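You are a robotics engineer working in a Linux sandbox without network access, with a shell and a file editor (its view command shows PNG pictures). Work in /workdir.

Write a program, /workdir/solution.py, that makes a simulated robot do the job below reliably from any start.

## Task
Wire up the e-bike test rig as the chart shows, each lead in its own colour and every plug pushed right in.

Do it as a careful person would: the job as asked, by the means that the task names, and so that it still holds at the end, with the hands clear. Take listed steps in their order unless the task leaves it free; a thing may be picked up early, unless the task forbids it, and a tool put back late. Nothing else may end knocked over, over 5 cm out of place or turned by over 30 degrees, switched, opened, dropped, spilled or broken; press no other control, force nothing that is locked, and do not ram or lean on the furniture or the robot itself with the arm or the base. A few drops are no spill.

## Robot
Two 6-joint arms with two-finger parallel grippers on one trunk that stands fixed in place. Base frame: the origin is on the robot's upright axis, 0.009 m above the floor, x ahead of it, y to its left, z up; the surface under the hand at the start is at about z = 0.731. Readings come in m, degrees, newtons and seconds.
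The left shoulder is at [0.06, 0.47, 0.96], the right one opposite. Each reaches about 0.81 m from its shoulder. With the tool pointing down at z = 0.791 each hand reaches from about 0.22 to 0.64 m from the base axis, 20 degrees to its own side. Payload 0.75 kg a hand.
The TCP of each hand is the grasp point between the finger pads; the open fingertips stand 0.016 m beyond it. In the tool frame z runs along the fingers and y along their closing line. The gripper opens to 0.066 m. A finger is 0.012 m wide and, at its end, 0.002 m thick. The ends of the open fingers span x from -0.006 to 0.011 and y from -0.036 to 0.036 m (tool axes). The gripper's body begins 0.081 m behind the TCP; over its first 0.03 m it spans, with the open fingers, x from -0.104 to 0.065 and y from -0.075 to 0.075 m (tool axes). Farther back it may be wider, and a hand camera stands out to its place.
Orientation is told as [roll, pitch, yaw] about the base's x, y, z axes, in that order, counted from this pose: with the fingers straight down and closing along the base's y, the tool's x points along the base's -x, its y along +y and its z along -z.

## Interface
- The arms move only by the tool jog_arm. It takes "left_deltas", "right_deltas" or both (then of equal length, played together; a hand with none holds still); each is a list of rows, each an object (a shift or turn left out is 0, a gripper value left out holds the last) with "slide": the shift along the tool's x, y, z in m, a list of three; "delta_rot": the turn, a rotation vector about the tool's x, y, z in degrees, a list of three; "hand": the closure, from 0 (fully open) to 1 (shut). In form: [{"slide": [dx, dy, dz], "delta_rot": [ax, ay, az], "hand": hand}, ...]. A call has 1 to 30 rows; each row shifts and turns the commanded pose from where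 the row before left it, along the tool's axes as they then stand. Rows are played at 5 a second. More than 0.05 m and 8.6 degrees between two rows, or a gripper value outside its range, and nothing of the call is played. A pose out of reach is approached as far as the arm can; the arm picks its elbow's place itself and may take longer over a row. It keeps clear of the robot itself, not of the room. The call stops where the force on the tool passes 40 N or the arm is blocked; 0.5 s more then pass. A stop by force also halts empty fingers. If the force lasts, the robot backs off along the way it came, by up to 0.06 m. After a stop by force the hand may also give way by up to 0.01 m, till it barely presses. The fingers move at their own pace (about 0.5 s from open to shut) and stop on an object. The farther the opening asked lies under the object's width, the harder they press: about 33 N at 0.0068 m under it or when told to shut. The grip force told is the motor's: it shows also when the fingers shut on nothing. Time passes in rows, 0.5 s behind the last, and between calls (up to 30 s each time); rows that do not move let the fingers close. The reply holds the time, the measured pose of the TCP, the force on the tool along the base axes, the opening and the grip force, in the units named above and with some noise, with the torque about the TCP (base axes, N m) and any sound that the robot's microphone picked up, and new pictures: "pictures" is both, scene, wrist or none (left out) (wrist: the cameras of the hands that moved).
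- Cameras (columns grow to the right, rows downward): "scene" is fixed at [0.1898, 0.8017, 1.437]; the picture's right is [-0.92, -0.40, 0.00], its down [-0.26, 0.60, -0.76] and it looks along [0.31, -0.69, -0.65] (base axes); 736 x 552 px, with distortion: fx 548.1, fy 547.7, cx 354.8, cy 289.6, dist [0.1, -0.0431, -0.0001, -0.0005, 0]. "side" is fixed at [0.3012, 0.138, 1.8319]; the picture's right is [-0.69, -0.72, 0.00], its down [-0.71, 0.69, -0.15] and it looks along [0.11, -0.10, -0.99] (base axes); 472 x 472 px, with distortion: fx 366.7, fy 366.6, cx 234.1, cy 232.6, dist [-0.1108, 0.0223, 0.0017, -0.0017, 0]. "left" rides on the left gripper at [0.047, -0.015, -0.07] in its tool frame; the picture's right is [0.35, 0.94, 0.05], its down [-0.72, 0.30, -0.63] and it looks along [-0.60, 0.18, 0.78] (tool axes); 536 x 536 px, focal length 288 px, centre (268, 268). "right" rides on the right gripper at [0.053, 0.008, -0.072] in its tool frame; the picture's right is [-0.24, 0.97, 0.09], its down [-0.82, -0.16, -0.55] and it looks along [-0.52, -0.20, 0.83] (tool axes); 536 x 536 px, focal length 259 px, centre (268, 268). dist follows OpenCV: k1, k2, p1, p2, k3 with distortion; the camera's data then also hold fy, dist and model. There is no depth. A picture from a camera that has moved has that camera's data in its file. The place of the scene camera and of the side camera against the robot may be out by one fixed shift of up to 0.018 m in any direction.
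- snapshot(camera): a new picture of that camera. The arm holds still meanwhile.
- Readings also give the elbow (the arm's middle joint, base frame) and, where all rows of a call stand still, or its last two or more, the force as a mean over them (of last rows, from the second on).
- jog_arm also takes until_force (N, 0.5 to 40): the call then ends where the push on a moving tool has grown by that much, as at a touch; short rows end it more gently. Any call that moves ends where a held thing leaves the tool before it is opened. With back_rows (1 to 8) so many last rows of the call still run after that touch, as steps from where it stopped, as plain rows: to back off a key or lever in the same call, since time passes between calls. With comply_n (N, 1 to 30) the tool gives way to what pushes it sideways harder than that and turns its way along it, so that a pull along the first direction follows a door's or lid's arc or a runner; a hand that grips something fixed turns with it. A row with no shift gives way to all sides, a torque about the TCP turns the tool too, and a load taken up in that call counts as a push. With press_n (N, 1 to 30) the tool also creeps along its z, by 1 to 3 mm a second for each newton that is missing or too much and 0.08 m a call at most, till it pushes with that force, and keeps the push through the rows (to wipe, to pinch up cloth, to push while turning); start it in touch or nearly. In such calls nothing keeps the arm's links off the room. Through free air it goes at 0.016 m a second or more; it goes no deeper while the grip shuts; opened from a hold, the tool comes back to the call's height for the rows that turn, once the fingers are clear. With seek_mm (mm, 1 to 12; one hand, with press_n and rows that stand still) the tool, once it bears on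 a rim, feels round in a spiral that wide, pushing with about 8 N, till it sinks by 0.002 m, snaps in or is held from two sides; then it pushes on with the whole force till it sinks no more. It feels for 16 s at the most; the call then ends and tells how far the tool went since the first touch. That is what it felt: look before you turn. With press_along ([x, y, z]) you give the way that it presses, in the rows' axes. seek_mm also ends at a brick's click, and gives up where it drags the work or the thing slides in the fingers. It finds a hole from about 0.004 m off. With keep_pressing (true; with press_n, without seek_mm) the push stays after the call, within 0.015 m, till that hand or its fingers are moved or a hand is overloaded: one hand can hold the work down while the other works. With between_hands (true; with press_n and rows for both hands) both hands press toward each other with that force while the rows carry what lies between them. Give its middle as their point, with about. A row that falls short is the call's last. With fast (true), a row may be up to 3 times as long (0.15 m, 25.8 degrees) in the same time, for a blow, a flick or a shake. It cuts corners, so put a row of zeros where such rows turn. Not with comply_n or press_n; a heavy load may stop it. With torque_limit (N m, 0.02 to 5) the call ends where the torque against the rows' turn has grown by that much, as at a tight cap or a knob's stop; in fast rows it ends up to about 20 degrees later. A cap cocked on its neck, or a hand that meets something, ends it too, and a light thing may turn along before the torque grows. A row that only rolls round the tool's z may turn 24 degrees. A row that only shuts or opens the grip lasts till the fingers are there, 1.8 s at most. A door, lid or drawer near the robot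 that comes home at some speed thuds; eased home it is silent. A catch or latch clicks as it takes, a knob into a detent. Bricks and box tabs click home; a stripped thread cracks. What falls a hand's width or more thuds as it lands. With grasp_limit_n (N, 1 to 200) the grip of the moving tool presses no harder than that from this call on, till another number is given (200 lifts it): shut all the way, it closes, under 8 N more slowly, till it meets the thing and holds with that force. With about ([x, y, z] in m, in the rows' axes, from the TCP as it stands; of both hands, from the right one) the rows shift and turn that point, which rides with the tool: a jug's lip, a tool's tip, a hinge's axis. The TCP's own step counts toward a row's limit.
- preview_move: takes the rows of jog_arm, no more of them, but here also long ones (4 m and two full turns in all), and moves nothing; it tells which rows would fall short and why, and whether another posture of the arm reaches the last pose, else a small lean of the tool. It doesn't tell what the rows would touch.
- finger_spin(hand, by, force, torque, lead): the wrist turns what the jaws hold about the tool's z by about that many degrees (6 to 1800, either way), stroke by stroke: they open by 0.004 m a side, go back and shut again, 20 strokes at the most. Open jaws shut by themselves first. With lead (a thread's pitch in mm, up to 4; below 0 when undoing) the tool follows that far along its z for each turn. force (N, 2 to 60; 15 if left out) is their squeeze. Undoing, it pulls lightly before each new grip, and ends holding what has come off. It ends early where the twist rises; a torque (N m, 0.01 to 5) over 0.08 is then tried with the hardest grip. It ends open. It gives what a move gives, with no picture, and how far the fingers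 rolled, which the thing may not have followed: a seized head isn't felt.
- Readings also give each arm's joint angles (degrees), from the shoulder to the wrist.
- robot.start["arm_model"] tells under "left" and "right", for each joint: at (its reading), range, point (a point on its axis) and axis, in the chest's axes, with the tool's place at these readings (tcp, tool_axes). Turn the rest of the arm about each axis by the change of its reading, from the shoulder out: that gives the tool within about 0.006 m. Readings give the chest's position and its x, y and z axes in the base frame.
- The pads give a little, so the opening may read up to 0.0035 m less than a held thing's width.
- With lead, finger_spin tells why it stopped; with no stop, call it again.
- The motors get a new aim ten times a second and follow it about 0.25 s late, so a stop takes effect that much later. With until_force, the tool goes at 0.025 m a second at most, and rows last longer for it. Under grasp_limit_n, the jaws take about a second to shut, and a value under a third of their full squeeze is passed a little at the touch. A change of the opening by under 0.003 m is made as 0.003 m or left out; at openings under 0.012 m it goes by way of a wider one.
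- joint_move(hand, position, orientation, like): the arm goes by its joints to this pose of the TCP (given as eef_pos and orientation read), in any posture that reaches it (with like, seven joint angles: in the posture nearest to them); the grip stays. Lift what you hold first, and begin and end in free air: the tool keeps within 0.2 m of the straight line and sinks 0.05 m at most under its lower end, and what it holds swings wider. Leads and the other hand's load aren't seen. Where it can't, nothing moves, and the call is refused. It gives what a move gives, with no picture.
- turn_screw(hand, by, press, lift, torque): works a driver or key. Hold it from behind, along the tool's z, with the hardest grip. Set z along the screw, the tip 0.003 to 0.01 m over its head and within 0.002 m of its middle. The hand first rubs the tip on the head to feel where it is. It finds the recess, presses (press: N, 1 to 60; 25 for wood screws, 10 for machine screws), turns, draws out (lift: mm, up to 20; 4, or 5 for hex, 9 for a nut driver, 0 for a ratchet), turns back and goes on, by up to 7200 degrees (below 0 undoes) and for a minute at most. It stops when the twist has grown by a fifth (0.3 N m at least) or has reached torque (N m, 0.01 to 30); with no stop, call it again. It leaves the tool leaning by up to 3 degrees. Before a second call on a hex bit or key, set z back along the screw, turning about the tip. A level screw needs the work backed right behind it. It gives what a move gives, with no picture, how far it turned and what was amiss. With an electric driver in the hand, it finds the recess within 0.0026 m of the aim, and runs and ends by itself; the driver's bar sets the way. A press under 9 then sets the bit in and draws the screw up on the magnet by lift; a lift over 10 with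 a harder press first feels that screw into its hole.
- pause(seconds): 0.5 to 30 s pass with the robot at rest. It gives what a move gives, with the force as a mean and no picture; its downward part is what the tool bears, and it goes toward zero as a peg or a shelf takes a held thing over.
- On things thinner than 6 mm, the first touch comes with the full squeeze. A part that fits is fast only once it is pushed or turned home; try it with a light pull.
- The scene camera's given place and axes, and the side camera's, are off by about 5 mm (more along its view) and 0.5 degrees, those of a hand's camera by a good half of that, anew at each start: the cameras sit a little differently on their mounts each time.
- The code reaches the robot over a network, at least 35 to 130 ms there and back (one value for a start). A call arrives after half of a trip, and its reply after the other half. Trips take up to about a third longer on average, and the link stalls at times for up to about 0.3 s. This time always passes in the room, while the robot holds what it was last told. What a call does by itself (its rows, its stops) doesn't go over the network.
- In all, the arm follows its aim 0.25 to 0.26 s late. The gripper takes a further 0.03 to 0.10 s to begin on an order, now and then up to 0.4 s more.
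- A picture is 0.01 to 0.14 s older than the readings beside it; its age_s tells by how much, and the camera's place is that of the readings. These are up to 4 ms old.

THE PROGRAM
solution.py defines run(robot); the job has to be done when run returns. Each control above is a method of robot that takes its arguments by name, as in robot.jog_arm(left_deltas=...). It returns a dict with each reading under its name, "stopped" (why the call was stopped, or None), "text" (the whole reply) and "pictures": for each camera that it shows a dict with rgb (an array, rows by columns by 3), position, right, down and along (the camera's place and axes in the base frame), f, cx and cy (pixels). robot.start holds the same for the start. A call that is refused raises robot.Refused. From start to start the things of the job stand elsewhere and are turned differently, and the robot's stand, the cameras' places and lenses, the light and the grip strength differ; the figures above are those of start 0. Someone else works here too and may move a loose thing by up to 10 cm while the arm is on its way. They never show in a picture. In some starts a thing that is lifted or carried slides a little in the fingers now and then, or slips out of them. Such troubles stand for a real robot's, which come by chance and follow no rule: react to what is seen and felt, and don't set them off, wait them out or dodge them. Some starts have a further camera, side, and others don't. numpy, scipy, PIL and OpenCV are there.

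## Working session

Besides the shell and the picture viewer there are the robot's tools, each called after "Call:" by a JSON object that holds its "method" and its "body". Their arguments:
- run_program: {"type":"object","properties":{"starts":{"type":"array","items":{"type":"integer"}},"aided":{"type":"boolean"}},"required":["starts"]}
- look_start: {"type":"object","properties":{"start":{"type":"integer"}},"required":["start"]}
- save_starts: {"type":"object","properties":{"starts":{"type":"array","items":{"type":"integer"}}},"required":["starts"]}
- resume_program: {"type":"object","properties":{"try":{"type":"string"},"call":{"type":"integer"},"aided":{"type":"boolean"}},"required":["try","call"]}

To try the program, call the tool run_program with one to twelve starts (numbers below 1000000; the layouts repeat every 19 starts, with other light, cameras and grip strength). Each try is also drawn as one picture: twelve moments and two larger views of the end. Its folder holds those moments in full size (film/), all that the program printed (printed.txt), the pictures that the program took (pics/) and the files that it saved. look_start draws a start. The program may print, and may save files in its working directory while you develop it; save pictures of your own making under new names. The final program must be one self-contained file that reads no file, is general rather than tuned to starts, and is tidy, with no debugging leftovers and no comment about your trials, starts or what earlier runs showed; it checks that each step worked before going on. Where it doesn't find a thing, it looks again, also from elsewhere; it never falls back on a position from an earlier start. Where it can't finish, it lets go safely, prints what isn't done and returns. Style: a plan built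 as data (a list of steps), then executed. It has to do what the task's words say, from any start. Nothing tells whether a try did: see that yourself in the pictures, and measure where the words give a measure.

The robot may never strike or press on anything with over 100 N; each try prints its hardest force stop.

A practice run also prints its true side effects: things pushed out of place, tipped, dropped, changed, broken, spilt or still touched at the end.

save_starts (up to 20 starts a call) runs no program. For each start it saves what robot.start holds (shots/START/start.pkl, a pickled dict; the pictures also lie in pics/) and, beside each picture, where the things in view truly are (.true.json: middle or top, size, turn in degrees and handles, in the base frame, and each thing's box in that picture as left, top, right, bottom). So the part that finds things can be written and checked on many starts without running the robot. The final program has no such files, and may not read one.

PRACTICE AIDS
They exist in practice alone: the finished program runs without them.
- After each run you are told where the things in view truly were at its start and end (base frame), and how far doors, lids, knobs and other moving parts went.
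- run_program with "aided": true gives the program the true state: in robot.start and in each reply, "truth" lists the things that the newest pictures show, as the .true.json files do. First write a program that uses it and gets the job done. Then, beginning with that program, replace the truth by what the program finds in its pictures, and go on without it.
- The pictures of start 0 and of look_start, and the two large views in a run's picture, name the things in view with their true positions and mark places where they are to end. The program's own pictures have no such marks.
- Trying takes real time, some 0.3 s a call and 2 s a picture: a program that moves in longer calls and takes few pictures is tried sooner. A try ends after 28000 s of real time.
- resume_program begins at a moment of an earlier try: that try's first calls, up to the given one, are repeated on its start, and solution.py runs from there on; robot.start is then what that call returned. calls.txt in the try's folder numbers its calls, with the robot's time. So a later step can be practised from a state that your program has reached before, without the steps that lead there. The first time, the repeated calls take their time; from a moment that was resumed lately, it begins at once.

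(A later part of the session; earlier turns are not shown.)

```bash
cd /workdir && cat src/50_arm* src/60_cell*
```

```text
# ---------------------------------------------------------------------- arms

FINGERS_DOWN = np.diag([-1.0, 1.0, -1.0])
FULL_OPENING = 0.066
FINGERTIP = 0.016


def about(axis, angle):
    c, s = np.cos(angle), np.sin(angle)
    if axis is Z:
        return np.array([[c, -s, 0], [s, c, 0], [0, 0, 1]])
    if axis is Y:
        return np.array([[c, 0, s], [0, 1, 0], [-s, 0, c]])
    return np.array([[1, 0, 0], [0, c, -s], [0, s, c]])


def attitude(heading, tilt=0.0, roll=0.0):
    """The hand with its camera side towards heading, fingertips tilted that way, then rolled."""
    return about(Z, heading) @ about(X, roll) @ about(Y, -tilt) @ np.diag([1.0, -1.0, -1.0])


def attitude_angles(R):
    heading, roll, tilt = Rotation.from_matrix(R * (1, -1, -1)).as_euler("ZXY")
    return np.array([heading, -tilt, roll])


class Linkage:
    """The arm's ideal geometry in the base frame: a turret, two links and a spherical wrist."""

    def __init__(self, start, side):
        model = start["arm_model"][side]
        chest = frame(start["chest position"], start["chest axes"])
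        self.shoulder, elbow, wrist = chest(model["point"])[[1, 3, 5]]
        self.upper, self.fore, self.hand = np.linalg.norm(
            np.diff([self.shoulder, elbow, wrist, chest(model["tcp"])], axis=0), axis=1)
        self.crank = np.arctan2(0.06, 0.3)
        sense = np.sign(model["axis"][0][2])
        self.sense = np.array([sense, 1, 1, sense, 1, sense])
        self.low, self.high = np.delete(model["range"], 2, axis=0).T * DEG

    def angles(self, reading):
        return np.delete(reading, 2) * self.sense * DEG

    def forward(self, q):
        """The tool's pose and the twist that each joint gives it."""
        turret = about(Z, q[0])
        elbow = self.shoulder + turret @ about(Y, q[1] + self.crank)[:, 2] * self.upper
        forearm = turret @ about(Y, q[1] + q[2]) @ about(Z, q[3])
        wrist = elbow + forearm[:, 2] * self.fore
        R = forearm @ about(Y, q[4]) @ about(Z, q[5])
        tool = Pose(wrist + R[:, 2] * self.hand, R)
        axes = np.array([Z, turret[:, 1], turret[:, 1], forearm[:, 2], forearm[:, 1], R[:, 2]])
        levers = tool.p - np.array([self.shoulder, self.shoulder, elbow, wrist, wrist, wrist])
        return tool, np.vstack([np.cross(axes, levers).T, axes.T])

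    def stretch(self, pose):
        """How much of its full length the arm needs for the pose."""
        wrist = pose.p - pose.R[:, 2] * self.hand
        return np.linalg.norm(wrist - self.shoulder) / (self.upper + self.fore)

    def inverse(self, pose, near=None):
        """Joint angles for the pose, continuing from near, or else with the wrist bent down."""
        x, y, z = pose.p - pose.R[:, 2] * self.hand - self.shoulder
        cosine = (x * x + y * y + z * z - self.upper ** 2 - self.fore ** 2) / (2 * self.upper * self.fore)
        bend = np.arccos(np.clip(cosine, -1, 1))
        lean = np.arctan2(np.hypot(x, y), z) - np.arctan2(self.fore * np.sin(bend),
                                                          self.upper + self.fore * np.cos(bend))
        heading = np.arctan2(y, x)
        M = (about(Z, heading) @ about(Y, lean + bend)).T @ pose.R
        q = np.array([heading, lean - self.crank, bend + self.crank, np.arctan2(M[1, 2], M[0, 2]),
                      np.arccos(np.clip(M[2, 2], -1, 1)), np.arctan2(M[2, 1], -M[2, 0])])
        if near is None:
            return q
        flipped = q * (1, 1, 1, 1, -1, 1) + np.pi * np.array([0, 0, 0, 1, 0, 1])
        return near + min(wrap(q - near), wrap(flipped - near), key=np.linalg.norm)

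    def loads(self, q):
        """The torque of the arm's weight about each joint, roughly, less its usual value."""
        tool, J = self.forward(q)
        hand = J[2] - np.cross(J[3:].T, tool.R[:, 2])[:, 2] * (self.hand - 0.09)
        upper, fore = np.sin(q[1] + self.crank), np.sin(q[1] + q[2])
        return np.array([0, 3.8 * upper + 1.3 * fore - 7, 1.3 * fore - 3.5, 0, 0, 0]) - 7.5 * hand


class Slack:
    """Learns how far each joint's command must lead it, by its load and direction of travel."""

    def __init__(self):
        self.state = np.zeros((6, 6))
        self.state[:, 2] = np.array([0.17, 0.75, 0.45, 0.1, 0.22, 0.05]) * DEG
        self.size = np.array([0.15, 0.5, 0.4, 0.5, 0.25, 0.2]) * DEG
        self.spread = np.array([np.diag((np.array([1, 1, 0.7, 0.3, 0.2, 0.2]) * size) ** 2)
                                for size in self.size])

    @staticmethod
    def features(loads, way):
        return np.stack([np.ones(6), loads, way, way * loads, way > 0, way < 0], axis=1)

    def lead(self, loads, way):
        return (self.features(loads, way) * self.state).sum(1)

    def learn(self, loads, way, lead, noise, distance):
        for j, feature in enumerate(self.features(loads, way)):
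            drift = (self.size[j] * (0.05 + min(distance, 0.25))) ** 2
            self.spread[j] += np.diag([0, 0, 0, 0, drift, drift])
            surprise = lead[j] - feature @ self.state[j]
            gain = self.spread[j] @ feature
            gain /= max(feature @ gain + noise[j] ** 2, (surprise / 2.5) ** 2)
            self.state[j] += gain * surprise
            self.spread[j] -= np.outer(gain, feature @ self.spread[j])


class Arm:
    """One arm: its readings, its command, and where its hand truly is in the rig frame.

    The truth differs from the readings by errors that are estimated from pictures of the rig:
    the base's place (4), the joints' zeros (6), their sag (6) and the camera's seat (6).
    """

    def __init__(self, start, side):
        self.side, self.sign = side, 1 if side == "left" else -1
        self.linkage, self.slack = Linkage(start, side), Slack()
        self.read(start)
        self.command, self.way = self.reading, np.zeros(6)
        self.astray = True  # the command is not known exactly
        self.seat = self.reading.inv() @ camera_pose(start["pictures"][side])
        self.rig = Pose()
        self.zeros, self.sag = np.zeros(6), np.zeros(6)
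        self.spread = np.diag(np.r_[0.03, 0.03, 0.025, 0.12, 1e-4, 0.015, 0.02, [0.04] * 3,
                                    1e-4, 0.001, 0.002, 0.01, 0.01, 1e-4, [0.004] * 3, [0.006] * 3] ** 2)

    def read(self, reply):
        angles = reply[self.side + "_orientation"]
        self.reading = Pose(reply[self.side + "_eef_pos"],
                            Rotation.from_euler("xyz", angles, degrees=True).as_matrix() @ FINGERS_DOWN)
        self.q = self.linkage.inverse(self.reading, self.linkage.angles(reply[self.side + "_joint angles"]))
        self.width = reply[self.side + "_width"]
        self.force = np.array(reply[self.side + "_contact_force"])

    def error(self, q):
        return self.zeros + self.sag * self.linkage.loads(q)

    @property
    def tool(self):
        return self.rig.inv() @ self.linkage.forward(self.q + self.error(self.q))[0]

    def joints_for(self, tool, near=None):
        q = self.linkage.inverse(self.rig @ tool, near)
        return q - self.error(q)

    def stretch(self, tool):
        return self.linkage.stretch(self.rig @ tool)

    def allows(self, q, margin=4 * DEG):
        return bool(np.all((q > self.linkage.low + margin) & (q < self.linkage.high - margin)))

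    def calibrate(self, view, marks, guess=None, learn=True):
        """Place the view by the rig's marks and learn from it. Returns how many marks agree."""
        tool, J = self.linkage.forward(self.q + self.error(self.q))
        camera = tool @ self.seat
        J[:3] -= skew(camera.p - tool.p) @ J[3:]
        by_rig = -np.c_[np.eye(6, 3), np.r_[np.cross(Z, camera.p - self.rig.p), Z]]
        H = np.kron(np.eye(2), self.rig.R.T) @ np.c_[by_rig, J, J * self.linkage.loads(self.q),
                                                     np.kron(np.eye(2), tool.R)]
        prior = self.rig.inv() @ camera
        spread = H @ self.spread @ H.T + np.diag([0.001] * 3 + [0.005] * 3) ** 2 * (1 if learn else 16)
        nearest = min(np.linalg.norm(mark.middle - prior.p) for mark in marks)
        doubt = np.sqrt(np.diag(spread)[:3].max() + np.diag(spread)[3:].max() * nearest ** 2)
        reach = max(min(4 * doubt, 0.036) * view.f / nearest, 10)
        view.pose = guess or prior
        agree, information = register(view, marks, prior, spread, (reach, 6, 2))
        surprise = view.pose.minus(prior)
        trace("cal", self.side, agree, surprise * MMDEG, float(surprise @ np.linalg.solve(spread, surprise)))
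        if agree < 3 or surprise @ np.linalg.solve(spread, surprise) > 8 * agree:
            view.pose = prior
            return 0
        if learn and agree >= 5:
            gain = self.spread @ H.T @ np.linalg.inv(spread)
            change = gain @ surprise
            self.spread -= gain @ (spread - np.linalg.inv(information + np.linalg.inv(spread))) @ gain.T
            self.rig = self.rig.plus(np.r_[change[:3], 0, 0, change[3]])
            self.zeros += change[4:10]
            self.sag += change[10:16]
            self.seat = self.seat.plus(change[16:])
        return agree

    def strain(self, tool):
        """How awkward the pose is for the arm; infinite if it is out of reach."""
        q, stretch = self.joints_for(tool), self.stretch(tool)
        if stretch > 0.985 or not self.allows(q):
            return np.inf
        room = np.minimum(q - self.linkage.low, self.linkage.high - q).min()
        return (max(stretch - 0.9, 0) / 0.04) ** 2 + (max(0.6 - q[4], 0) / 0.2) ** 2 + (max(0.3 - room, 0) / 0.12) ** 2

    def route(self, goal, start=None):
        """Joint angles along a straight way to the goal that the wrist can follow, or None."""
        first, q0 = (self.tool, self.q) if start is None else (start, self.joints_for(start))
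        begin, end = attitude_angles(first.R), attitude_angles(goal.R)
        swing = wrap(end[0] - begin[0])
        goal_q = self.joints_for(goal)
        best, best_cost = None, np.inf
        for around in (swing, swing - np.copysign(2 * np.pi, swing)):
            change = np.r_[around, end[1:] - begin[1:]]
            count = 2 + int(max(np.linalg.norm(goal.p - first.p) / 0.02, np.abs(change).max() / 0.07))
            for upright in (0, 0.5, 1) if count > 6 else (0,):
                path = [q0]
                for t in np.linspace(0, 1, count)[1:]:
                    heading, tilt, roll = begin + t * change
                    lean = 1 - upright * np.sin(np.pi * t)
                    pose = Pose(first.p + t * (goal.p - first.p), attitude(heading, lean * tilt, lean * roll))
                    path.append(self.joints_for(pose, path[-1]))
                    if self.stretch(pose) > 0.992 or not self.allows(path[-1], DEG):
                        break
                else:
                    steps = np.abs(np.diff(path, axis=0)).max(axis=1)
                    cost = steps.sum() + 5 * steps.max() + 0.3 * upright
                    if cost < best_cost and np.allclose(path[-1], goal_q, atol=0.01):
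                        best, best_cost = np.array(path), cost
            if best is not None:
                break
        return best

    def commands(self, path):
        """Commanded poses that take the joints along the path in spite of their friction."""
        poses = []
        for before, q in zip(path, path[1:]):
            self.way = np.where(np.abs(q - before) > 0.02 * DEG, np.sign(q - before), self.way)
            poses.append(self.linkage.forward(q + self.slack.lead(self.linkage.loads(q), self.way))[0])
        return poses

    def rows(self, poses, pace):
        """Rows through the commanded poses, each at most pace times as long as an ordinary one."""
        poses = [self.command] + poses
        twists = np.array([b.minus(a) for a, b in zip(poses, poses[1:])])
        lengths = np.maximum(np.linalg.norm(twists[:, :3], axis=1) / 0.049,
                             np.linalg.norm(twists[:, 3:], axis=1) / (8.4 * DEG)) + 1e-9
        along = np.r_[0, np.cumsum(lengths)]
        rows = []
        for s in np.linspace(0, along[-1], int(np.ceil(along[-1] / pace)) + 1)[1:]:
            i = min(np.searchsorted(along, s), len(twists)) - 1
            pose = poses[i].plus(twists[i] * (s - along[i]) / lengths[i])
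            step = self.command.inv() @ pose
            rows.append({"slide": step.p.tolist(), "delta_rot": (rotvec(step.R) / DEG).tolist()})
            self.command = pose
        return rows

    def learn_slack(self, path):
        """Compare readings and command after a free move, for the joints that ran steadily to its end."""
        lead = self.linkage.inverse(self.command, self.q) - self.q
        turned = np.cumsum(np.diff(path, axis=0)[::-1] * self.way < 0, axis=0) > 0
        run = np.abs(np.diff(path, axis=0)[::-1] * ~turned).sum(axis=0)
        steady = run > np.where(turned[-1], 3 * DEG, 0.15 * DEG)
        noise = 0.1 * self.slack.size + 0.05 * DEG * np.array([0, 0, 0, 1, 0, 1]) / max(np.sin(self.q[4]), 0.05)
        self.slack.learn(self.linkage.loads(self.q), self.way, lead, np.where(steady, noise, np.inf),
                         np.abs(path[-1] - path[0])[:3].max())
        keep("slack" + self.side, (self.q.copy(), lead, self.way * steady))
        trace("slack", self.side, "lead", lead / DEG, "way", "".join("-0+"[int(w) + 1] for w in self.way * steady), "miss", self.linkage.forward(self.q)[0].minus(self.linkage.forward(path[-1])[0]) * MMDEG)


# -------------------------------------------------------- moving and looking

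STILL = {"slide": [0, 0, 0]}
SIGHT = np.array([-np.sin(12 * DEG), 0, np.cos(12 * DEG)])  # tool axes; clear of the fingers


class Setback(Exception):
    """Something did not work this time."""


def closure(opening):
    return float(np.clip(1 - opening / FULL_OPENING, 0, 1))


def hand_points(opening):
    """Points on the hand in tool axes: the fingers' edges, then the gripper's body and camera."""
    fingers = [(0.001 + edge * (0.007 + 0.25 * back), side * (opening / 2 + outer * (0.002 + 0.41 * back)),
                FINGERTIP - back)
               for back in np.linspace(0, 0.097, 13) for edge in (-1, 1) for side in (-1, 1) for outer in (0, 1)]
    body = list(product(np.linspace(-0.104, 0.065, 9), (-0.03, -0.01, 0.01, 0.03), (-0.081, -0.125)))
    camera = list(product((0.035, 0.075), (-0.035, 0.035), (-0.07, -0.1)))
    return np.array(fingers), np.array(body + camera)


def clearance(tool, opening, filled=()):
    """How far the hand is from the rig, from plugs in these sockets and, with its body, from the table."""
    fingers, body = (tool(points) for points in hand_points(opening))
    x, y, z = np.vstack([fingers, body]).T
    gaps = [np.maximum(front - x, z - top) for front, top in RIG_STEPS]
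    gaps += [np.max([-0.045 - x, np.abs(y - socket) - 0.008, z - 0.008], axis=0) for socket in filled]
    return min(np.min(gaps), body[:, 2].min() - TABLE_Z - 0.012)


class Cell:
    """The robot at the rig. Poses are those of the hand's TCP in the rig frame."""

    def __init__(self, robot):
        self.robot = robot
        self.arms = [Arm(robot.start, side) for side in ("left", "right")]
        self.marks = []
        self.filled = set()  # y of the sockets that hold a plug

    def other(self, arm):
        return self.arms[arm is self.arms[0]]

    def note(self, reply):
        for arm in self.arms:
            arm.read(reply)
        return reply

    def swing(self, arm, q):
        """Go to these joint angles directly, which also makes the arm's command known again."""
        pose = arm.commands([arm.q, q])[0]
        angles = Rotation.from_matrix(pose.R @ FINGERS_DOWN).as_euler("xyz", degrees=True)
        try:
            self.note(self.robot.joint_move(hand=arm.side, position=pose.p.tolist(), orientation=angles.tolist(),
                                            like=np.insert(q * arm.linkage.sense / DEG, 2, 0).tolist()))
        except self.robot.Refused as refusal:
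            raise Setback(f"the {arm.side} arm cannot get there ({refusal})") from None
        arm.command, arm.astray = pose, False

    def play(self, rows, look=False, **options):
        """Play each arm's rows, all together. Returns the last reply."""
        count = max(map(len, rows.values()))
        for first in range(0, count, 30):
            deltas = {arm.side + "_deltas": (own + [STILL] * count)[first:min(first + 30, count)]
                      for arm, own in rows.items()}
            pictures = "wrist" if look and first + 30 >= count else "none"
            reply = self.note(self.robot.jog_arm(**deltas, **options, pictures=pictures))
            if reply["stopped"] or "out of reach" in reply["text"]:
                for arm in rows:
                    arm.command, arm.astray = arm.reading, True
                raise Setback(f"a move was cut short ({reply['stopped'] or 'out of reach'})")
        return reply

    def path(self, arm, poses):
        """Joint angles along straight lines through the poses."""
        legs = [arm.route(goal, start) for start, goal in zip([None, *poses], poses)]
        if any(leg is None for leg in legs):
            raise Setback(f"the {arm.side} arm has no way there")
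        return np.vstack([arm.q] + [leg[1:] for leg in legs])

    def move(self, arm, *poses, pace=1.0, opening=None, look=False):
        """Take the hand through the poses in free air; with look, return the view from the last."""
        path = self.path(arm, poses)
        rows = arm.rows(arm.commands(path), pace) + [STILL] * (2 if look else 1)
        if opening is not None:
            rows[0]["hand"] = closure(opening)
        reply = self.play({arm: rows}, look, fast=pace > 1)
        arm.learn_slack(path)
        return self.view(arm, reply) if look else None

    def view(self, arm, reply, learn=True):
        view = View(reply["pictures"][arm.side], arm.tool @ arm.seat)
        view.agree = arm.calibrate(view, self.marks, learn=learn) if self.marks else 0
        keep(arm.side, (view.pose.p, view.pose.R))
        return view

    def rest(self, arm):
        """Where the hand waits: high up in front of its own shoulder."""
        return arm.rig.inv() @ Pose(arm.linkage.shoulder + (0.3, -0.04 * arm.sign, 0.02), FINGERS_DOWN)

    def travel(self, arm, pose, look=False, opening=None):
        """Take the empty hand to a pose by a way well above the table, with the other out of the way."""
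        other = self.other(arm)
        if np.linalg.norm(other.tool.p - self.rest(other).p) > 0.05:
            self.fly(other, self.rest(other))
        return self.fly(arm, pose, look, opening)

    def fly(self, arm, pose, look=False, opening=None):
        if arm.tool.p[2] < 0.03:
            self.move(arm, arm.tool.shifted((0.045 - arm.tool.p[2]) * Z))
        if arm.astray or arm.route(pose) is None:
            if arm.tool.p[2] < 0.07:
                self.move(arm, arm.tool.shifted((0.08 - arm.tool.p[2]) * Z))
            self.swing(arm, arm.joints_for(pose.shifted(max(0.08 - pose.p[2], 0.01) * Z)))
        return self.move(arm, pose, pace=2, look=look, opening=opening)

    def viewpoint(self, arm, target, ray, distance, headings=range(0, 360, 45)):
        """The cost and the pose for seeing the target along about this ray."""
        options = []
        for heading, tilt, roll in product(headings, range(-70, 51, 10), (-30, -15, 0, 15, 30)):
            R = attitude(heading * DEG, tilt * DEG, roll * DEG)
            askew = np.arccos(min(R @ SIGHT @ unit(ray), 1)) / DEG
            if askew < 40:
                pose = Pose(target - R @ (distance * SIGHT + arm.seat.p), R)
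                effort = np.abs(arm.joints_for(pose) - arm.q).max()
                options.append((0.4 * arm.strain(pose) + (askew / 12) ** 2 + 0.3 * effort, pose))
        options.sort(key=lambda option: option[0])
        return next((option for option in options if clearance(option[1], FULL_OPENING) > 0.035), (np.inf, None))

    def look_at(self, target, ray, distance, headings=range(0, 360, 45), arms=None):
        """Look at the target with the arm that does so most easily."""
        options = [(*self.viewpoint(arm, np.array(target), np.array(ray), distance, headings), arm)
                   for arm in arms or self.arms]
        cost, pose, arm = min(options, key=lambda option: option[0])
        if cost == np.inf:
            raise Setback("no hand can look there")
        return self.travel(arm, pose, look=True, opening=FULL_OPENING)


# -------------------------------------------------------------------- survey

def find_rig(cell):
    """Find the rig with one hand's camera, and give both arms that first idea of its place."""
    for y, tilt, arm in product((0.17, 0.3, 0.05), (-42, -30), cell.arms):
        view = cell.travel(arm, Pose((0.36, y * arm.sign, 0.94), attitude(np.pi, tilt * DEG)), look=True)
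        rig, agree = spot_rig(view)
        trace("spot", arm.side, agree)
        if agree >= 17:
            for each in cell.arms:
                each.rig = Pose(rig.p, about(Z, rotvec(rig.R)[2]))
            cell.marks = controller_marks() + socket_marks()
            arm.calibrate(view, cell.marks, guess=rig.inv() @ view.pose)
            return
    raise Setback("the rig was not found")


def read_labels(cell):
    """Each hand reads the port blocks on its side. Returns their names from left to right."""
    fixed, legend = controller_marks() + socket_marks(), Legend(PORT_NAMES)
    cell.marks = fixed + [mark for name, y in product(PORT_NAMES, BLOCK_Y)
                          for mark in label_marks(name, y, len(name))]
    for y, distance in ((0.2, 0.3), (0.26, 0.24), (0.14, 0.34)):
        for arm in sorted(cell.arms, key=lambda arm: abs(arm.reading.p[1])):
            view = cell.look_at((0, y * arm.sign, 0.01), (1, 0, -1), distance, [180], [arm])
            if view.agree:
                legend.add(label_scores(view))
        trace("labels", legend.reading(), np.sort(legend.scores)[:, -2:])
        if legend.reading():
            cell.marks = fixed + [mark for name, y in zip(legend.reading(), BLOCK_Y)
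                                  for mark in label_marks(name, y, 2)]
            return legend.reading()
    raise Setback("the port labels could not be read")


def read_chart(cell):
    """The chart's rows: controller number, lead colour and port name."""
    legends = Legend(NUMBERS), Legend(HUES), Legend(PORT_NAMES)
    for shift in (0 * Y, -0.1 * Y - 0.05 * Z, 0.1 * Y - 0.05 * Z, -0.1 * Y + 0.05 * Z, 0.1 * Y + 0.05 * Z):
        view = cell.look_at(CHART_MIDDLE + shift, (1, 0, -0.35), 0.48, [165, 180, 195])
        for legend, scores in zip(legends, chart_scores(view)):
            legend.add(scores)
            trace("chart", legend.reading(), np.sort(legend.scores)[:, -2:])
        if all(legend.reading() for legend in legends):
            return list(zip(*(legend.reading() for legend in legends)))
    raise Setback("the chart could not be read")


def tune(cell, arm):
    """Look at the rig with the hand turned several ways, to learn how its camera truly sits."""
    y = np.clip(arm.rig.inv()(arm.linkage.shoulder)[1] * arm.sign - 0.3, 0.22, 0.33) * arm.sign
    for headings in ([-90, -60, 60, 90], [-20, 0, 20]):
        with suppress(Setback):
            cell.look_at((0, y, 0.01), (0.5, 0, -1), 0.19, headings, [arm])


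def look_at_table(cell, y, ray=-Z, distance=0.36):
    return cell.look_at((-0.155, y, TABLE_Z), ray, distance, (-20, 0, 20, 160, 180, 200))
```

```bash
cd /workdir && cat src/40_plugs* src/70_pick* tmp/exp3.py tmp/exp4a.py tmp/exp4.py
```

```text
# --------------------------------------------------------------------- plugs

HUES = {"red": 0, "orange": 22, "yellow": 46, "green": 122, "blue": 220, "purple": 288}
BODY_LENGTH, BODY_RADIUS, BODY_CHAMFER = 0.0279, 0.0064, 0.001
PIN_LENGTH, BOOT_LENGTH = 0.010, 0.010
LYING_Z = TABLE_Z + BODY_RADIUS


class Plug(namedtuple("Plug", "colour middle axis")):
    """A plug: the middle of its coloured body and the direction of its pin."""

    @property
    def heading(self):
        return np.arctan2(self.axis[1], self.axis[0])

    @property
    def shoulder(self):
        return self.middle + self.axis * BODY_LENGTH / 2

    @property
    def tip(self):
        return self.shoulder + self.axis * PIN_LENGTH

    def moved(self, pose):
        return Plug(self.colour, pose(self.middle), pose.R @ self.axis)


def direction(heading):
    return np.array([np.cos(heading), np.sin(heading), 0])


def table_colour(view):
    """The colour of the grey table top in this view, scaled to a mean of one."""
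    x, y = np.meshgrid(np.linspace(-0.24, -0.02, 40), np.linspace(-0.36, 0.36, 120))
    pixels = view.project(np.dstack([x, y, np.full_like(x, TABLE_Z)]))
    colours = sample(view.rgb, pixels)[view.inside(pixels)] + 1
    if len(colours) < 30:
        return np.ones(3)
    light = colours.mean(axis=1, keepdims=True)
    return np.median((colours / light)[light[:, 0] >= np.median(light)], axis=0)


def colour_names(rgb):
    """For each pixel the index of the lead colour that it has, or -1."""
    hue, saturation, value = cv2.split(cv2.cvtColor(np.float32(rgb), cv2.COLOR_RGB2HSV))
    gaps = np.abs((hue[..., None] - list(HUES.values()) + 180) % 360 - 180)
    return np.where((saturation > 0.42) & (saturation * value > 24) & (gaps.min(-1) < 32),
                    gaps.argmin(-1), -1)


def outline(view, plug):
    """Points round the body's outline in this view, and the outline's normals in the picture."""
    side = unit(np.cross(plug.axis, plug.middle - view.pose.p))
    angles = np.linspace(0, 2 * np.pi, 40, endpoint=False)[:, None]
    ring = np.cos(angles) * side + np.sin(angles) * np.cross(plug.axis, side)
    points = np.vstack([plug.middle + plug.axis * end * (BODY_LENGTH / 2 - cut)
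                        + ring * (BODY_RADIUS - BODY_CHAMFER + cut)
                        for end in (-1, 1) for cut in (0, BODY_CHAMFER)])
    hull = cv2.convexHull(np.float32(view.project(points)), returnPoints=False).ravel()
    points = points[np.r_[hull, hull[0]]]
    edges = np.diff(view.project(points), axis=0)
    along = np.r_[0, np.cumsum(np.linalg.norm(edges, axis=1))]
    places = np.interp((np.arange(72) + 0.5) / 72 * along[-1], along, np.arange(len(along)))
    i, part = places.astype(int), places[:, None] % 1
    return points[i] * (1 - part) + points[i + 1] * part, unit(edges[i, ::-1] * (1, -1))


def find_edges(chroma, pixels, normals, reach):
    """How far along each normal the colour ends, and whether it ends clearly there."""
    steps = np.arange(-2 * reach - 5, 2 * reach + 6) / 2
    profile = sample(chroma, pixels[:, None] + steps[:, None] * normals[:, None])
    inner, outer = np.maximum(profile[:, :-6], 0), np.maximum(profile[:, 6:], 0)
    contrast = (inner - outer) / (inner + outer + 8)
    slope = profile[:, 2:-4] - profile[:, 4:-2]
    each = np.arange(len(pixels))
    best = (slope * np.maximum(contrast, 0) ** 2)[:, 2:-2].argmax(axis=1) + 2
    best += np.array([slope[each, best + k] for k in (-1, 0, 1)]).argmax(axis=0) - 1
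    place = steps[best + 3] + vertex(*(slope[each, best + k] for k in (-1, 0, 1))) / 2
    return place, contrast[each, best] > 0.3


def fit_plug(view, plug, spread, reach, hidden=None):
    """Fit the body's outline, starting at most reach metres off.

    The spread tells how far the plug may differ from the given one: along its axis, sideways,
    upward, in heading and in pitch. Hidden tells which points of the outline to leave out.
    Returns the plug and the share of the outline that is seen where it should be.
    """
    pure = cv2.cvtColor(np.float32([[[HUES[plug.colour], 1, 1]]]), cv2.COLOR_HSV2RGB).ravel()
    chroma = np.float32(view.rgb @ (unit(pure - pure.mean()) / table_colour(view)))
    side = unit(np.cross(Z, plug.axis))
    axes = np.array([plug.axis, side, np.cross(plug.axis, side)])
    stiffness = np.diag(np.array(spread) ** -2.0)
    state, fitted = np.zeros(5), plug
    first = max(reach * view.f / view.local(plug.middle)[2], 2)
    for pixel_reach in np.ceil(np.geomspace(min(first, 40), 2, 5)).astype(int):
        points, normals = outline(view, fitted)
        if hidden:
            shown = ~hidden(points)
            points, normals = points[shown], normals[shown]
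        pixels = view.project(points)
        miss, clear = find_edges(chroma, pixels, normals, pixel_reach)
        clear &= view.inside(pixels)
        by_shift = -np.einsum("ni,nij->nj", normals, pixel_jacobian(view, points)[:, :, :3]) @ axes.T
        J = np.c_[by_shift, by_shift[:, 1:] * ((points - fitted.middle) @ fitted.axis)[:, None]]
        wanted, weight = miss + J @ state, clear * 1.0
        for tolerance in np.geomspace(pixel_reach, max(0.15 * pixel_reach, 0.6), 6):
            state = np.linalg.solve(J.T * weight @ J + 0.5 ** 2 * stiffness, J.T * weight @ wanted)
            miss = wanted - J @ state
            weight = clear / (1 + (miss / tolerance) ** 2) ** 2
        fitted = Plug(plug.colour, plug.middle + state[:3] @ axes, unit(plug.axis + state[3:] @ axes[1:]))
    return fitted, np.mean(clear & (np.abs(miss) < 1))


def lying_plugs(view):
    """The plugs that lie on the table in this view, each with the share seen of its outline."""
    step, corner = 0.001, np.array([-0.36, -0.5, LYING_Z])
    grid = corner + step * np.dstack([*np.mgrid[:357, :1000], np.zeros((357, 1000))])
    pixels = view.project(grid)
    top = cv2.GaussianBlur(sample(view.rgb, pixels), (0, 0), 0.7) / table_colour(view)
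    names = np.where(view.inside(pixels) & (unit(grid - view.pose.p)[..., 2] < -0.5), colour_names(top), -1)
    found = []
    for index, colour in enumerate(HUES):
        mask = cv2.morphologyEx(np.uint8(names == index), cv2.MORPH_CLOSE, np.ones((3, 3), np.uint8))
        thick = cv2.morphologyEx(mask, cv2.MORPH_OPEN, cv2.getStructuringElement(cv2.MORPH_ELLIPSE, (9, 9)))
        count, blobs = cv2.connectedComponents(thick)
        for points in (grid[blobs == blob] for blob in range(1, count)):
            if 70 < len(points) < 1300:
                for rough in rough_plugs(colour, points, mask, top.max(axis=2), corner, step):
                    plug, share = fit_plug(view, rough, (0.01, 0.01, 0.002, 0.3, 0.003), 0.003)
                    if share > 0.6 and abs(plug.middle[2] - LYING_Z) < 0.016:
                        found.append((plug, share))
    return distinct(found)


def rough_plugs(colour, points, mask, light, corner, step):
    """The best placing, if any fits, of a coloured body with a dark boot over a patch of colour."""
    half, boot = BODY_LENGTH / 2, BODY_LENGTH / 2 + BOOT_LENGTH / 2
    body = list(product(np.linspace(0.002 - half, half - 0.002, 7), (-0.0045, 0, 0.0045)))
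    beside = (list(product(np.linspace(-half, half, 5), (-0.0095, 0.0095)))
              + list(product((-half - 0.004, half + 0.004), (-0.005, 0, 0.005))))
    ends = list(product((-boot - 0.001, 0.001 - boot, boot - 0.001, boot + 0.001), (-0.001, 0.001)))
    headings = np.arange(0, 360, 7.5) * DEG
    pattern = np.exp(1j * headings)[:, None] * (np.array(body + beside + ends) @ (1, 1j))
    middles = points[::3]
    places = (((middles - corner)[:, :2] @ (1, 1j))[:, None, None] + pattern) / step
    cells = np.stack([places.imag, places.real], -1).reshape(len(middles), -1, 2)
    coloured = sample(np.float32(mask), cells).reshape(places.shape)
    shade = sample(np.float32(light), cells).reshape(places.shape)
    rear, front = shade[..., -8:-4].mean(-1), shade[..., -4:].mean(-1)
    shape = coloured[..., :len(body)].mean(-1) - coloured[..., len(body):-8].mean(-1)
    booted = (front - rear) / (front + rear + 1)
    i, j = np.unravel_index((shape + 0.3 * booted).argmax(), shape.shape)
    fits = shape[i, j] > 0.5 and booted[i, j] > 0.15
    return [Plug(colour, middles[i], direction(headings[j]))] if fits else []


def distinct(found):
    """Of sightings (plug, worth) keep the best one of each plug."""
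    kept = []
    for plug, worth in sorted(found, key=lambda sighting: -sighting[1]):
        if all(np.linalg.norm((plug.middle - other.middle)[:2]) > 0.011 for other, _ in kept):
            kept.append((plug, worth))
    return kept


# ------------------------------------------------------------------- picking

# How to take a lying plug: the hand's lean, the fingers' place along the body and their opening.
Grip = namedtuple("Grip", "tilt roll along opening")


def grip_pose(plug, grip):
    """The hand round the lying plug, with its lowest fingertip on the table."""
    R = attitude(plug.heading, grip.tilt, grip.roll)
    corners = np.array(list(product((-0.007, 0.007), (-BODY_RADIUS, BODY_RADIUS), (0,))))
    overlap = (BODY_RADIUS + (corners @ R[2]).min()) / -R[2, 2]
    return Pose(plug.middle + grip.along * plug.axis - R @ (0.001, 0, FINGERTIP - overlap), R)


def hover_pose(plug, grip):
    return grip_pose(plug, grip).shifted(0.06 * Z - 0.02 * plug.axis)


def see_held(arm, view, held, spread=(0.004, 0.002, 0.0015, 0.02, 0.002), reach=0.004):
    """Find the held plug, given and returned in the tool frame, in the hand's view."""
    if not 0.009 < arm.width < 0.0145:
        raise Setback("the fingers hold no plug")
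    tool = view.pose @ arm.seat.inv()
    across = unit(np.cross(Y, (0.0105, 0, FINGERTIP) - arm.seat.p))

    def behind_finger(points):
        points = tool.inv()(points)
        return (((points - held.middle)[:, 1] * np.sign(arm.seat.p[1]) > 0.001)
                & ((points - arm.seat.p) @ across < 0))

    straight = held._replace(axis=unit(held.axis * (1, 0, 1)))
    plug, share = fit_plug(view, straight.moved(tool), spread, reach, behind_finger)
    trace("held", share, plug.moved(tool.inv()).middle * 1e3, plug.moved(tool.inv()).axis / DEG, "tip", plug.tip * 1e3, plug.axis[1:] / DEG, "w", arm.width * 1e3)
    keep("plug", (plug.colour, plug.middle, plug.axis))
    if share < 0.4:
        raise Setback("the plug does not lie right in the fingers")
    return plug.moved(tool.inv())


def grasp(cell, arm, plug, grip):
    """From above, close the fingers on the plug. Returns the plug in the tool frame."""
    pose = grip_pose(plug, grip)
    cell.move(arm, pose.shifted(0.02 * Z), pace=0.5, opening=grip.opening)
    rows = arm.rows(arm.commands(cell.path(arm, [pose.shifted(-0.004 * Z)])), 0.2)
    reply = cell.play({arm: rows + [STILL, STILL, {"hand": 1}, STILL]}, look=True)
    trace("grasp", arm.tool.minus(pose) * MMDEG, arm.force)
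    return see_held(arm, cell.view(arm, reply, learn=False), plug.moved(pose.inv()))
def aligned(held,y,gap,roll=0,dy=0,dz=0):
    R=attitude(0,np.arctan2(held.axis[2],held.axis[0]));a=R@held.axis
    R=about(X,roll)@turn(np.cross(a,X))@R
    return Pose(np.array([-gap,y+dy,dz])-R@held.tip,R)
def run(robot):
    cell=Cell(robot)
    find_rig(cell);read_labels(cell);arm=cell.arms[0];tune(cell,arm)
    F=lying_plugs(look_at_table(cell,.2))
    plug=max([p for p,s in F if p.colour=='green'],key=lambda p:p.middle[0])
    grip=Grip(28*DEG,0,-0.002,0.028)
    v=cell.travel(arm,hover_pose(plug,grip),look=True)
    F=lying_plugs(v);plug=min([p for p,s in F],key=lambda p:np.linalg.norm(p.middle-plug.middle));trace(plug.middle*1e3)
    held=grasp(cell,arm,plug,grip)
    y=BLOCK_Y[2]
    v=cell.move(arm,arm.tool.shifted(.04*Z),aligned(held,y,.08,dz=.015),look=True);held=see_held(arm,v,held)
    save_state(cell,held=held)
    for gap,dz in((.02,.004),(.008,.001),(.003,0)):
        v=cell.move(arm,aligned(held,y,gap,dz=dz),pace=.4,look=True);held=see_held(arm,v,held)
    save_state(cell,held=held)
    for gap in(-.003,-.008,-.013,-.018,-.024,-.03,-.02,-.01):
        rows=arm.rows(arm.commands(cell.path(arm,[aligned(held,y,gap)]))[-1:],.06)
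        r=cell.play({arm:rows+[STILL]*2},look=True);trace('gap',gap,arm.force,arm.tool(held.tip)*1e3)
        see_held(arm,cell.view(arm,r,False),held)
    cell.move(arm,arm.tool.shifted(.0001*Z),opening=.026,look=True)
    cell.move(arm,arm.tool.shifted(.04*Z-.03*X),look=True)
def aligned(held,y,gap,roll=0,dy=0,dz=0):
    R=attitude(0,np.arctan2(held.axis[2],held.axis[0]));a=R@held.axis
    R=about(X,roll)@turn(np.cross(a,X))@R
    return Pose(np.array([-gap,y+dy,dz])-R@held.tip,R)
def run(robot):
    cell,m=load_state(robot,BLOB);arm=cell.arms[0];held=Plug(*m['held']);y=BLOCK_Y[2]
    off=np.zeros(3)
    for gap,dz in((.02,.004),(.011,.002),(.006,.001),(.002,0)):
        v=cell.move(arm,aligned(held,y,gap,dz=dz),pace=.4,look=True);held=see_held(arm,v,held)
        trace('cmd-read',arm.command.minus(arm.reading)*MMDEG)
    save_state(cell,held=held)
    for gap in(-.001,-.004,-.007,-.01,-.013,-.016,-.02,-.025,-.03,-.02,-.01):
        rows=arm.rows(arm.commands(cell.path(arm,[aligned(held,y,gap)]))[-1:],.06)
        r=cell.play({arm:rows+[STILL]*2},look=True);trace('gap',gap,arm.force,arm.tool(held.tip)*1e3)
        with suppress(Setback): see_held(arm,cell.view(arm,r,False),held)
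    cell.move(arm,arm.tool.shifted(.0001*Z),opening=.026,look=True)
    cell.move(arm,arm.tool.shifted(.04*Z-.03*X),look=True)
```

```bash
cd /workdir && cat src/20_print.py src/30_rig.py src/35_chart.py tmp/dl.py tmp/v.py tmp/vh.py tmp/state.py
```

```text
# ----------------------------------------------------------- printed lettering

# A bold sans-serif face: advance and strokes (x, y pairs), capitals 100 high.
GLYPHS = {
    " ": (40, []),
    "A": (105, [(15, 6, 49, 93, 56, 93, 90, 6), (28, 33, 77, 33)]),
    "B": (105, [(20, 52, 62, 52, 76, 57, 82, 72, 76, 87, 60, 92, 20, 92, 20, 8, 64, 8, 82, 14,
                 88, 29, 82, 45, 62, 52)]),
    "C": (105, [(88, 74, 77, 88, 56, 93, 35, 88, 21, 72, 16, 50, 21, 28, 35, 12, 56, 7, 77, 12,
                 90, 28)]),
    "D": (105, [(20, 8, 20, 92, 50, 92, 71, 86, 84, 71, 88, 51, 84, 30, 71, 14, 52, 8, 20, 8)]),
    "E": (97, [(81, 92, 20, 92, 20, 8, 84, 8), (20, 51, 77, 51)]),
    "H": (105, [(20, 6, 20, 94), (85, 6, 85, 94), (20, 52, 85, 52)]),
    "I": (40, [(20, 6, 20, 94)]),
    "K": (105, [(20, 6, 20, 94), (28, 41, 81, 94), (50, 52, 86, 6)]),
    "L": (89, [(20, 94, 20, 8, 77, 8)]),
    "M": (121, [(19, 6, 19, 93, 30, 93, 60, 7, 91, 93, 102, 93, 102, 6)]),
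    "N": (105, [(19, 6, 19, 93, 27, 93, 78, 7, 86, 7, 86, 94)]),
    "O": (113, [(56, 93, 35, 88, 21, 72, 16, 50, 21, 28, 35, 12, 56, 7, 78, 12, 92, 28, 97, 50,
                 92, 72, 78, 88, 56, 93)]),
    "P": (97, [(20, 6, 20, 92, 56, 92, 75, 85, 81, 68, 75, 50, 56, 43, 20, 43)]),
    "R": (105, [(20, 6, 20, 92, 60, 92, 79, 86, 85, 70, 79, 53, 60, 46, 20, 46), (63, 44, 87, 6)]),
    "S": (97, [(78, 77, 68, 90, 48, 94, 27, 89, 18, 73, 27, 58, 70, 44, 81, 28, 71, 11, 48, 6,
                25, 11, 15, 24)]),
    "T": (89, [(9, 92, 80, 92), (44, 92, 44, 6)]),
    "V": (97, [(14, 94, 48, 7, 83, 94)]),
    "Y": (97, [(17, 94, 48, 44, 80, 94), (48, 44, 48, 6)]),
    "1": (81, [(16, 79, 40, 93, 44, 93, 44, 8), (16, 7, 70, 7)]),
    "2": (81, [(16, 76, 23, 89, 41, 94, 58, 89, 64, 72, 56, 55, 25, 29, 14, 8, 69, 8)]),
    "3": (81, [(16, 77, 24, 90, 41, 94, 57, 89, 63, 74, 56, 58, 36, 52, 58, 46, 66, 29, 59, 12,
                41, 6, 22, 11, 14, 24)]),
    "4": (81, [(57, 6, 57, 93, 49, 93, 10, 33, 10, 28, 72, 28)]),
    "5": (81, [(65, 93, 21, 93, 17, 52, 43, 58, 60, 51, 67, 33, 60, 13, 41, 6, 23, 11, 15, 23)]),
    "6": (81, [(63, 82, 56, 91, 43, 94, 26, 87, 17, 69, 15, 48, 18, 26, 27, 11, 42, 6, 59, 13,
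                66, 32, 60, 50, 44, 57, 29, 52, 18, 38)]),
}
KERNING = {"AY": -13, "TA": -11, "L ": -3}


@lru_cache(None)
def lettering(text):
    """The text's ink, with a margin, and the pen's column before each letter and at the end."""
    pen = np.cumsum([10] + [GLYPHS[letter][0] + KERNING.get(text[i:i + 2], 0)
                            for i, letter in enumerate(text)])
    ink = np.zeros((136, pen[-1] + 10), np.uint8)
    for letter, x in zip(text, pen):
        for stroke in GLYPHS[letter][1]:
            points = np.reshape(stroke, (-1, 2)) * (1, -1) + (x, 118)
            cv2.polylines(ink, [points.astype(np.int32)], False, 255, 18)
    ink[:17] = ink[120:] = 0
    return ink.astype(np.float32), pen


# A flat pattern in space: its middle, its full extent across and downward, and its looks.
Mark = namedtuple("Mark", "middle across down image")
Match = namedtuple("Match", "point pixel score")


def text_marks(text, middle, up, width, height, letters, light=False):
    """A line of text of this advance width and capital height, in overlapping runs of letters."""
    ink, pen = lettering(text)
    column = -Y * width / (pen[-1] - pen[0])
    marks = []
    for i in range(max(1, len(text) - letters + 1)):
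        first, last = pen[i] - 10, pen[min(i + letters, len(text))] + 10
        if " " not in (text[i], text[i:i + letters][-1]):
            marks.append(Mark(middle + column * (first + last - ink.shape[1]) / 2,
                              column * (last - first), -up * height * ink.shape[0] / 100,
                              ink[:, first:last] * (1 if light else -1)))
    return marks


def disc_mark(middle, diameter):
    radius = np.hypot(*np.mgrid[-19.5:20, -19.5:20])
    return Mark(middle, -2 * diameter * Y, -2 * diameter * Z, np.float32(radius > 10) * 255)


def find_mark(view, mark, reach):
    """The best match of a mark within so many pixels of where the view's pose puts it."""
    spans = np.array([mark.across, mark.down])
    ends = view.project(mark.middle + np.array([spans, -spans]) / 2)
    sides = ends[0] - ends[1]
    length = np.linalg.norm(sides, axis=1)
    if not view.inside(ends).all() or np.linalg.det(sides) < 5 * length.max():
        return None
    count = np.clip(length * 1.3, 8, np.array(mark.image.shape[::-1]) / 2.5).astype(int)
    density = count / length
    pad = np.ceil(density * reach).astype(int) + 1
    steps = spans / count[:, None]
    i, j = (np.arange(n + 2 * p) - p - (n - 1) / 2 for n, p in zip(count, pad))
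    grid = mark.middle + i[None, :, None] * steps[0] + j[:, None, None] * steps[1]
    pattern = cv2.resize(mark.image, tuple(count.tolist()), interpolation=cv2.INTER_AREA)
    pattern = cv2.GaussianBlur(pattern, (0, 0), 0.6 * density[0], sigmaY=0.6 * density[1])
    scores = cv2.matchTemplate(sample(view.grey, view.project(grid)), pattern, cv2.TM_CCOEFF_NORMED)
    _, best, _, (c, r) = cv2.minMaxLoc(scores[1:-1, 1:-1])
    offset = np.array([c + 1 + vertex(*scores[r + 1, c:c + 3]),
                       r + 1 + vertex(*scores[r:r + 3, c + 1])]) - pad
    return Match(mark.middle, view.project(mark.middle + offset @ steps), best)


def pixel_jacobian(view, points):
    """How the points' pixels change with a twist of the camera."""
    q = view.local(points)
    by_local = np.zeros((len(q), 2, 3))
    by_local[:, 0, 0] = by_local[:, 1, 1] = view.f / q[:, 2]
    by_local[:, :, 2] = -view.f * q[:, :2] / q[:, 2:] ** 2
    by_point = by_local @ view.pose.R.T
    return np.concatenate([-by_point, np.cross(by_point, (points - view.pose.p)[:, None])], 2)


def register(view, marks, prior, spread, reaches):
    """Correct the view's pose by the marks in sight and a prior pose with this covariance.

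    Returns how many marks agree and the information that they give on the pose.
    """
    agree, information = 0, None
    stiffness = np.linalg.inv(spread)
    for reach in reaches:
        found = [m for m in (find_mark(view, mark, reach) for mark in marks) if m and m.score > 0.7]
        if len(found) < 3:
            view.pose = prior
            return 0, None
        points, pixels, scores = (np.array(column) for column in zip(*found))
        miss = pixels - view.project(points)
        near = np.linalg.norm(miss[:, None] - miss, axis=2) < max(0.4 * reach, 4)
        weight = near[(near @ (scores - 0.6)).argmax()] * 1.0
        for tolerance in np.geomspace(max(reach / 4, 0.7), 0.7, 6):
            J = pixel_jacobian(view, points).reshape(-1, 6)
            weights = np.repeat(weight, 2) / 0.4 ** 2
            information = J.T * weights @ J
            pull = J.T * weights @ miss.ravel() - stiffness @ view.pose.minus(prior)
            view.pose = view.pose.plus(np.linalg.solve(information + stiffness, pull))
            miss = pixels - view.project(points)
            weight = 1 / (1 + (miss ** 2).sum(1) / (2 * tolerance) ** 2) ** 2
        agree = int((np.linalg.norm(miss, axis=1) < 1.5).sum())
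    return agree, information


# ------------------------------------------------------------------- the rig

TABLE_Z = -0.035
CONTROLLER_Y = (2.5 - np.arange(6)) * 0.03992
BLOCK_Y = (0.3548, 0.2698, 0.1848, -0.1848, -0.2698, -0.3548)
CONTROLLER_TOP, BLOCK_TOP = 0.0344, 0.0284
SOCKET_DIAMETER = 0.0064
RIG_STEPS = ((0, 0.035), (0.06, 0.17), (0.19, 0.33))  # front and top of ports, handlebar and chart
PRINT_SHIFT = 0.00025 * Y
PORT_NAMES = ("BRAKE", "DISPLAY", "HEADLAMP", "HORN", "TAIL LAMP", "THROTTLE")


def aspect(text):
    """A text's advance width over its capital height."""
    pen = lettering(text)[1]
    return (pen[-1] - pen[0]) / 100


def controller_marks():
    marks = text_marks("CONTROLLER  36 V", PRINT_SHIFT + (0.0519, 0, CONTROLLER_TOP), X,
                       0.1703, 0.013, 2)
    for number, y in enumerate(CONTROLLER_Y, 1):
        top, front = PRINT_SHIFT + (0.0168, y, CONTROLLER_TOP), PRINT_SHIFT + (0, y, 0.0218)
        marks += text_marks(str(number), top, X, 0.0202, 0.025, 1)
        marks += text_marks(str(number), front, Z, 0.015, 0.0185, 1)
    return marks


def socket_marks():
    return [disc_mark(y * Y, SOCKET_DIAMETER) for y in (*CONTROLLER_Y, *BLOCK_Y)]


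def label_marks(name, y, letters):
    """A port's name as it would stand on the top and on the front of the block at y."""
    top, front = PRINT_SHIFT + (0.0181, y, BLOCK_TOP), PRINT_SHIFT + (0, y, 0.0189)
    wide = 0.0682
    narrow = min(wide, 0.012 * aspect(name))
    return (text_marks(name, top, X, wide, wide / aspect(name), letters)
            + text_marks(name, front, Z, narrow, narrow / aspect(name), letters))


def controller_front():
    """The controller's numbered sockets as one mark."""
    scale, width, height = 4000, 0.236, 0.042
    middle = 0.0135 * Z
    image = np.zeros((int(height * scale), int(width * scale)), np.float32)
    for mark in controller_marks() + socket_marks()[:6]:
        if mark.middle[0] == 0:
            corner = (middle - mark.middle + (mark.across + mark.down) / 2)[1:]
            left, top = np.round((corner + (width / 2, height / 2)) * scale).astype(int)
            size = np.round(-(mark.across + mark.down)[1:] * scale).astype(int)
            piece = cv2.resize(mark.image - mark.image.max(), tuple(size.tolist()))
            image[top:top + size[1], left:left + size[0]] += piece
    return Mark(middle, -width * Y, -height * Z, cv2.GaussianBlur(image, (0, 0), 4))


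def spot_rig(view):
    """The rig's pose in the base frame, in which the view is given, and how many marks agree."""
    front, camera, guesses = controller_front(), view.pose, []
    plain = view.grey
    paper = cv2.morphologyEx(plain, cv2.MORPH_CLOSE, np.ones((9, 9), np.uint8))
    view.grey = cv2.GaussianBlur((plain + 10) / (paper + 10), (0, 0), 0.8)
    for distance, yaw, roll in product(np.geomspace(0.2, 0.5, 14), (-8, 0, 8), (-3, 0, 3)):
        ahead = camera.p + distance * X - 0.2 * Z
        axes = turn(yaw * DEG * Z) @ turn(roll * DEG * X)
        match = find_mark(view, Mark(ahead, axes @ front.across, axes @ front.down, front.image), (230, 60))
        if match:
            ray = view.rays(match.pixel)
            spot = camera.p + ray * ((ahead - camera.p) @ axes[:, 0]) / (ray @ axes[:, 0])
            guesses.append((match.score, Pose(spot - front.middle, axes)))
    view.grey, best = plain, (None, 0)
    for _, rig in sorted(guesses, key=lambda guess: -guess[0])[:8]:
        view.pose = rig.inv() @ camera
        agree, _ = register(view, controller_marks() + socket_marks(), view.pose,
                            np.diag([0.04, 0.04, 0.04, 0.07, 0.07, 0.15]) ** 2, (8, 8, 4, 2))
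        if agree > best[1]:
            best = camera @ view.pose.inv(), agree
    view.pose = camera
    return best


# ------------------------------------------------------ the chart and labels

CHART_UP = np.array([0.485, 0, 0.874])
CHART_MIDDLE = np.array([0.2576, 0, 0.174])
CHART_ROWS = CHART_MIDDLE + np.outer(2.5 - np.arange(6), 0.0382 * CHART_UP)
NUMBERS = tuple("123456")


class Legend:
    """Gathers evidence on which of some names stands at which of as many places."""

    def __init__(self, names):
        self.names, self.scores = tuple(names), np.zeros((len(names), len(names)))

    def add(self, scores):
        self.scores = np.maximum(self.scores, scores)

    def reading(self):
        """The names by their places, or None unless all but at most one are clear."""
        places, picks = linear_sum_assignment(self.scores, maximize=True)
        return [self.names[k] for k in picks] if np.sum(self.scores[places, picks] < 0.7) <= 1 else None


def likeness(view, marks, reach):
    """How well the best of the marks matches, within reach metres of its place."""
    matches = [find_mark(view, mark, reach * view.f / np.linalg.norm(mark.middle - view.pose.p))
               for mark in marks]
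    return max((match.score for match in matches if match), default=0)


def label_scores(view):
    return [[likeness(view, label_marks(name, y, len(name)), 0.004) for name in PORT_NAMES] for y in BLOCK_Y]


def chart_scores(view):
    """For each row of the chart: how like each number, each colour and each port name it is."""
    def column(texts, y, height):
        widths = [min(0.119, height * aspect(text)) for text in texts]
        return [[likeness(view, text_marks(text, row + y * Y, CHART_UP, width, width / aspect(text),
                                           len(text), light=True), 0.016)
                 for text, width in zip(texts, widths)] for row in CHART_ROWS]

    def bar(row):
        across, up = np.meshgrid(np.linspace(-0.04, 0.11, 30), np.linspace(-0.021, 0.01, 30))
        pixels = view.project(row + across[..., None] * Y + up[..., None] * CHART_UP)
        patch = sample(view.rgb, pixels)
        paper = np.percentile(patch, 80, axis=(0, 1)) + 1
        names = np.where(view.inside(pixels), colour_names(200 * patch / paper), -1)
        return [np.mean((names == index).sum(axis=0) >= 4) for index in range(len(HUES))]

    return column(NUMBERS, 0.159, 0.024), [bar(row) for row in CHART_ROWS], column(PORT_NAMES, -0.13, 0.02)
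import sys;sys.path.insert(0,'/workdir/tmp');sys.path.insert(0,'/workdir')
from lib import mont,start,truth,pickle,json
import glob,time
from solution import *
import solution as S_
np.set_printoptions(precision=3,suppress=True,linewidth=200)
class Pic(dict):
    def __missing__(s,k):
        if k=='rgb': return cv2.imdecode(s['png'],1)
        raise KeyError(k)
def load(run):
    if not run.startswith('runs') and not run.startswith('/'): run=glob.glob('/workdir/runs/'+run)[0]
    st,log,kp=pickle.load(open(run+'/log.pkl','rb'))
    for r in [st]+[x[2] for x in log]:
        if r.get('pictures'): r['pictures']={c:Pic(p) for c,p in r['pictures'].items()}
    return st,log,kp
def bgr(p): return np.ascontiguousarray(np.clip(np.asarray(p['rgb'] if isinstance(p,dict) else p),0,255)[...,::-1].astype(np.uint8))
def show(ims,cols=3,scale=1,labels=None): mont(ims,'/workdir/tmp/m.jpg',cols,scale,labels)
from dl import *
st,log,kp=load(sys.argv[1]);ims=[];lab=[]
for a in sys.argv[4:]:
    i=int(a[:-1]);h={'l':'left','r':'right','s':'scene'}[a[-1]]
    im=bgr(log[i-1][2]['pictures'][h]);ims.append(im);lab.append(a)
show(ims,int(sys.argv[2]),float(sys.argv[3]),lab)
from dl import *
def draw(v,plug,size=480,half=.03,c=None):
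    c=v.project(plug.middle+plug.axis*.006) if c is None else c;k=size/2/(half*v.f/v.local(plug.middle)[2])
    A=np.array([[k,0,size/2-k*c[0]],[0,k,size/2-k*c[1]]]);im=cv2.warpAffine(bgr(v.rgb),A,(size,size),flags=cv2.INTER_CUBIC)
    P,n=outline(v,plug)
    for u in v.project(np.r_[P,[plug.tip]]): cv2.circle(im,tuple(np.round((A@np.r_[u,1])*16).astype(int).tolist()),14,(255,255,0),-1,cv2.LINE_AA,4)
    return im
def getview(log,kp,i):
    h=[h for h in('left','right') if (h,i) in kp][0]
    return View(log[i-1][2]['pictures'][h],Pose(*kp[h,i]))
if __name__=='__main__':
    st,log,kp=load(sys.argv[1]);ids=[int(a) for a in sys.argv[4:]]
    show([draw(getview(log,kp,i),Plug(*kp['plug',i]),int(sys.argv[3])) for i in ids],int(sys.argv[2]),1,ids)
from dl import *
st,log,kp=load(sys.argv[1]);ks=sorted(k[1] for k in kp if k[0]=='state');print(ks)
k=int(sys.argv[2]) if len(sys.argv)>2 else ks[-1]
open('/workdir/tmp/blob.py','w').write('\nBLOB=%r\n'%kp['state',k])
```

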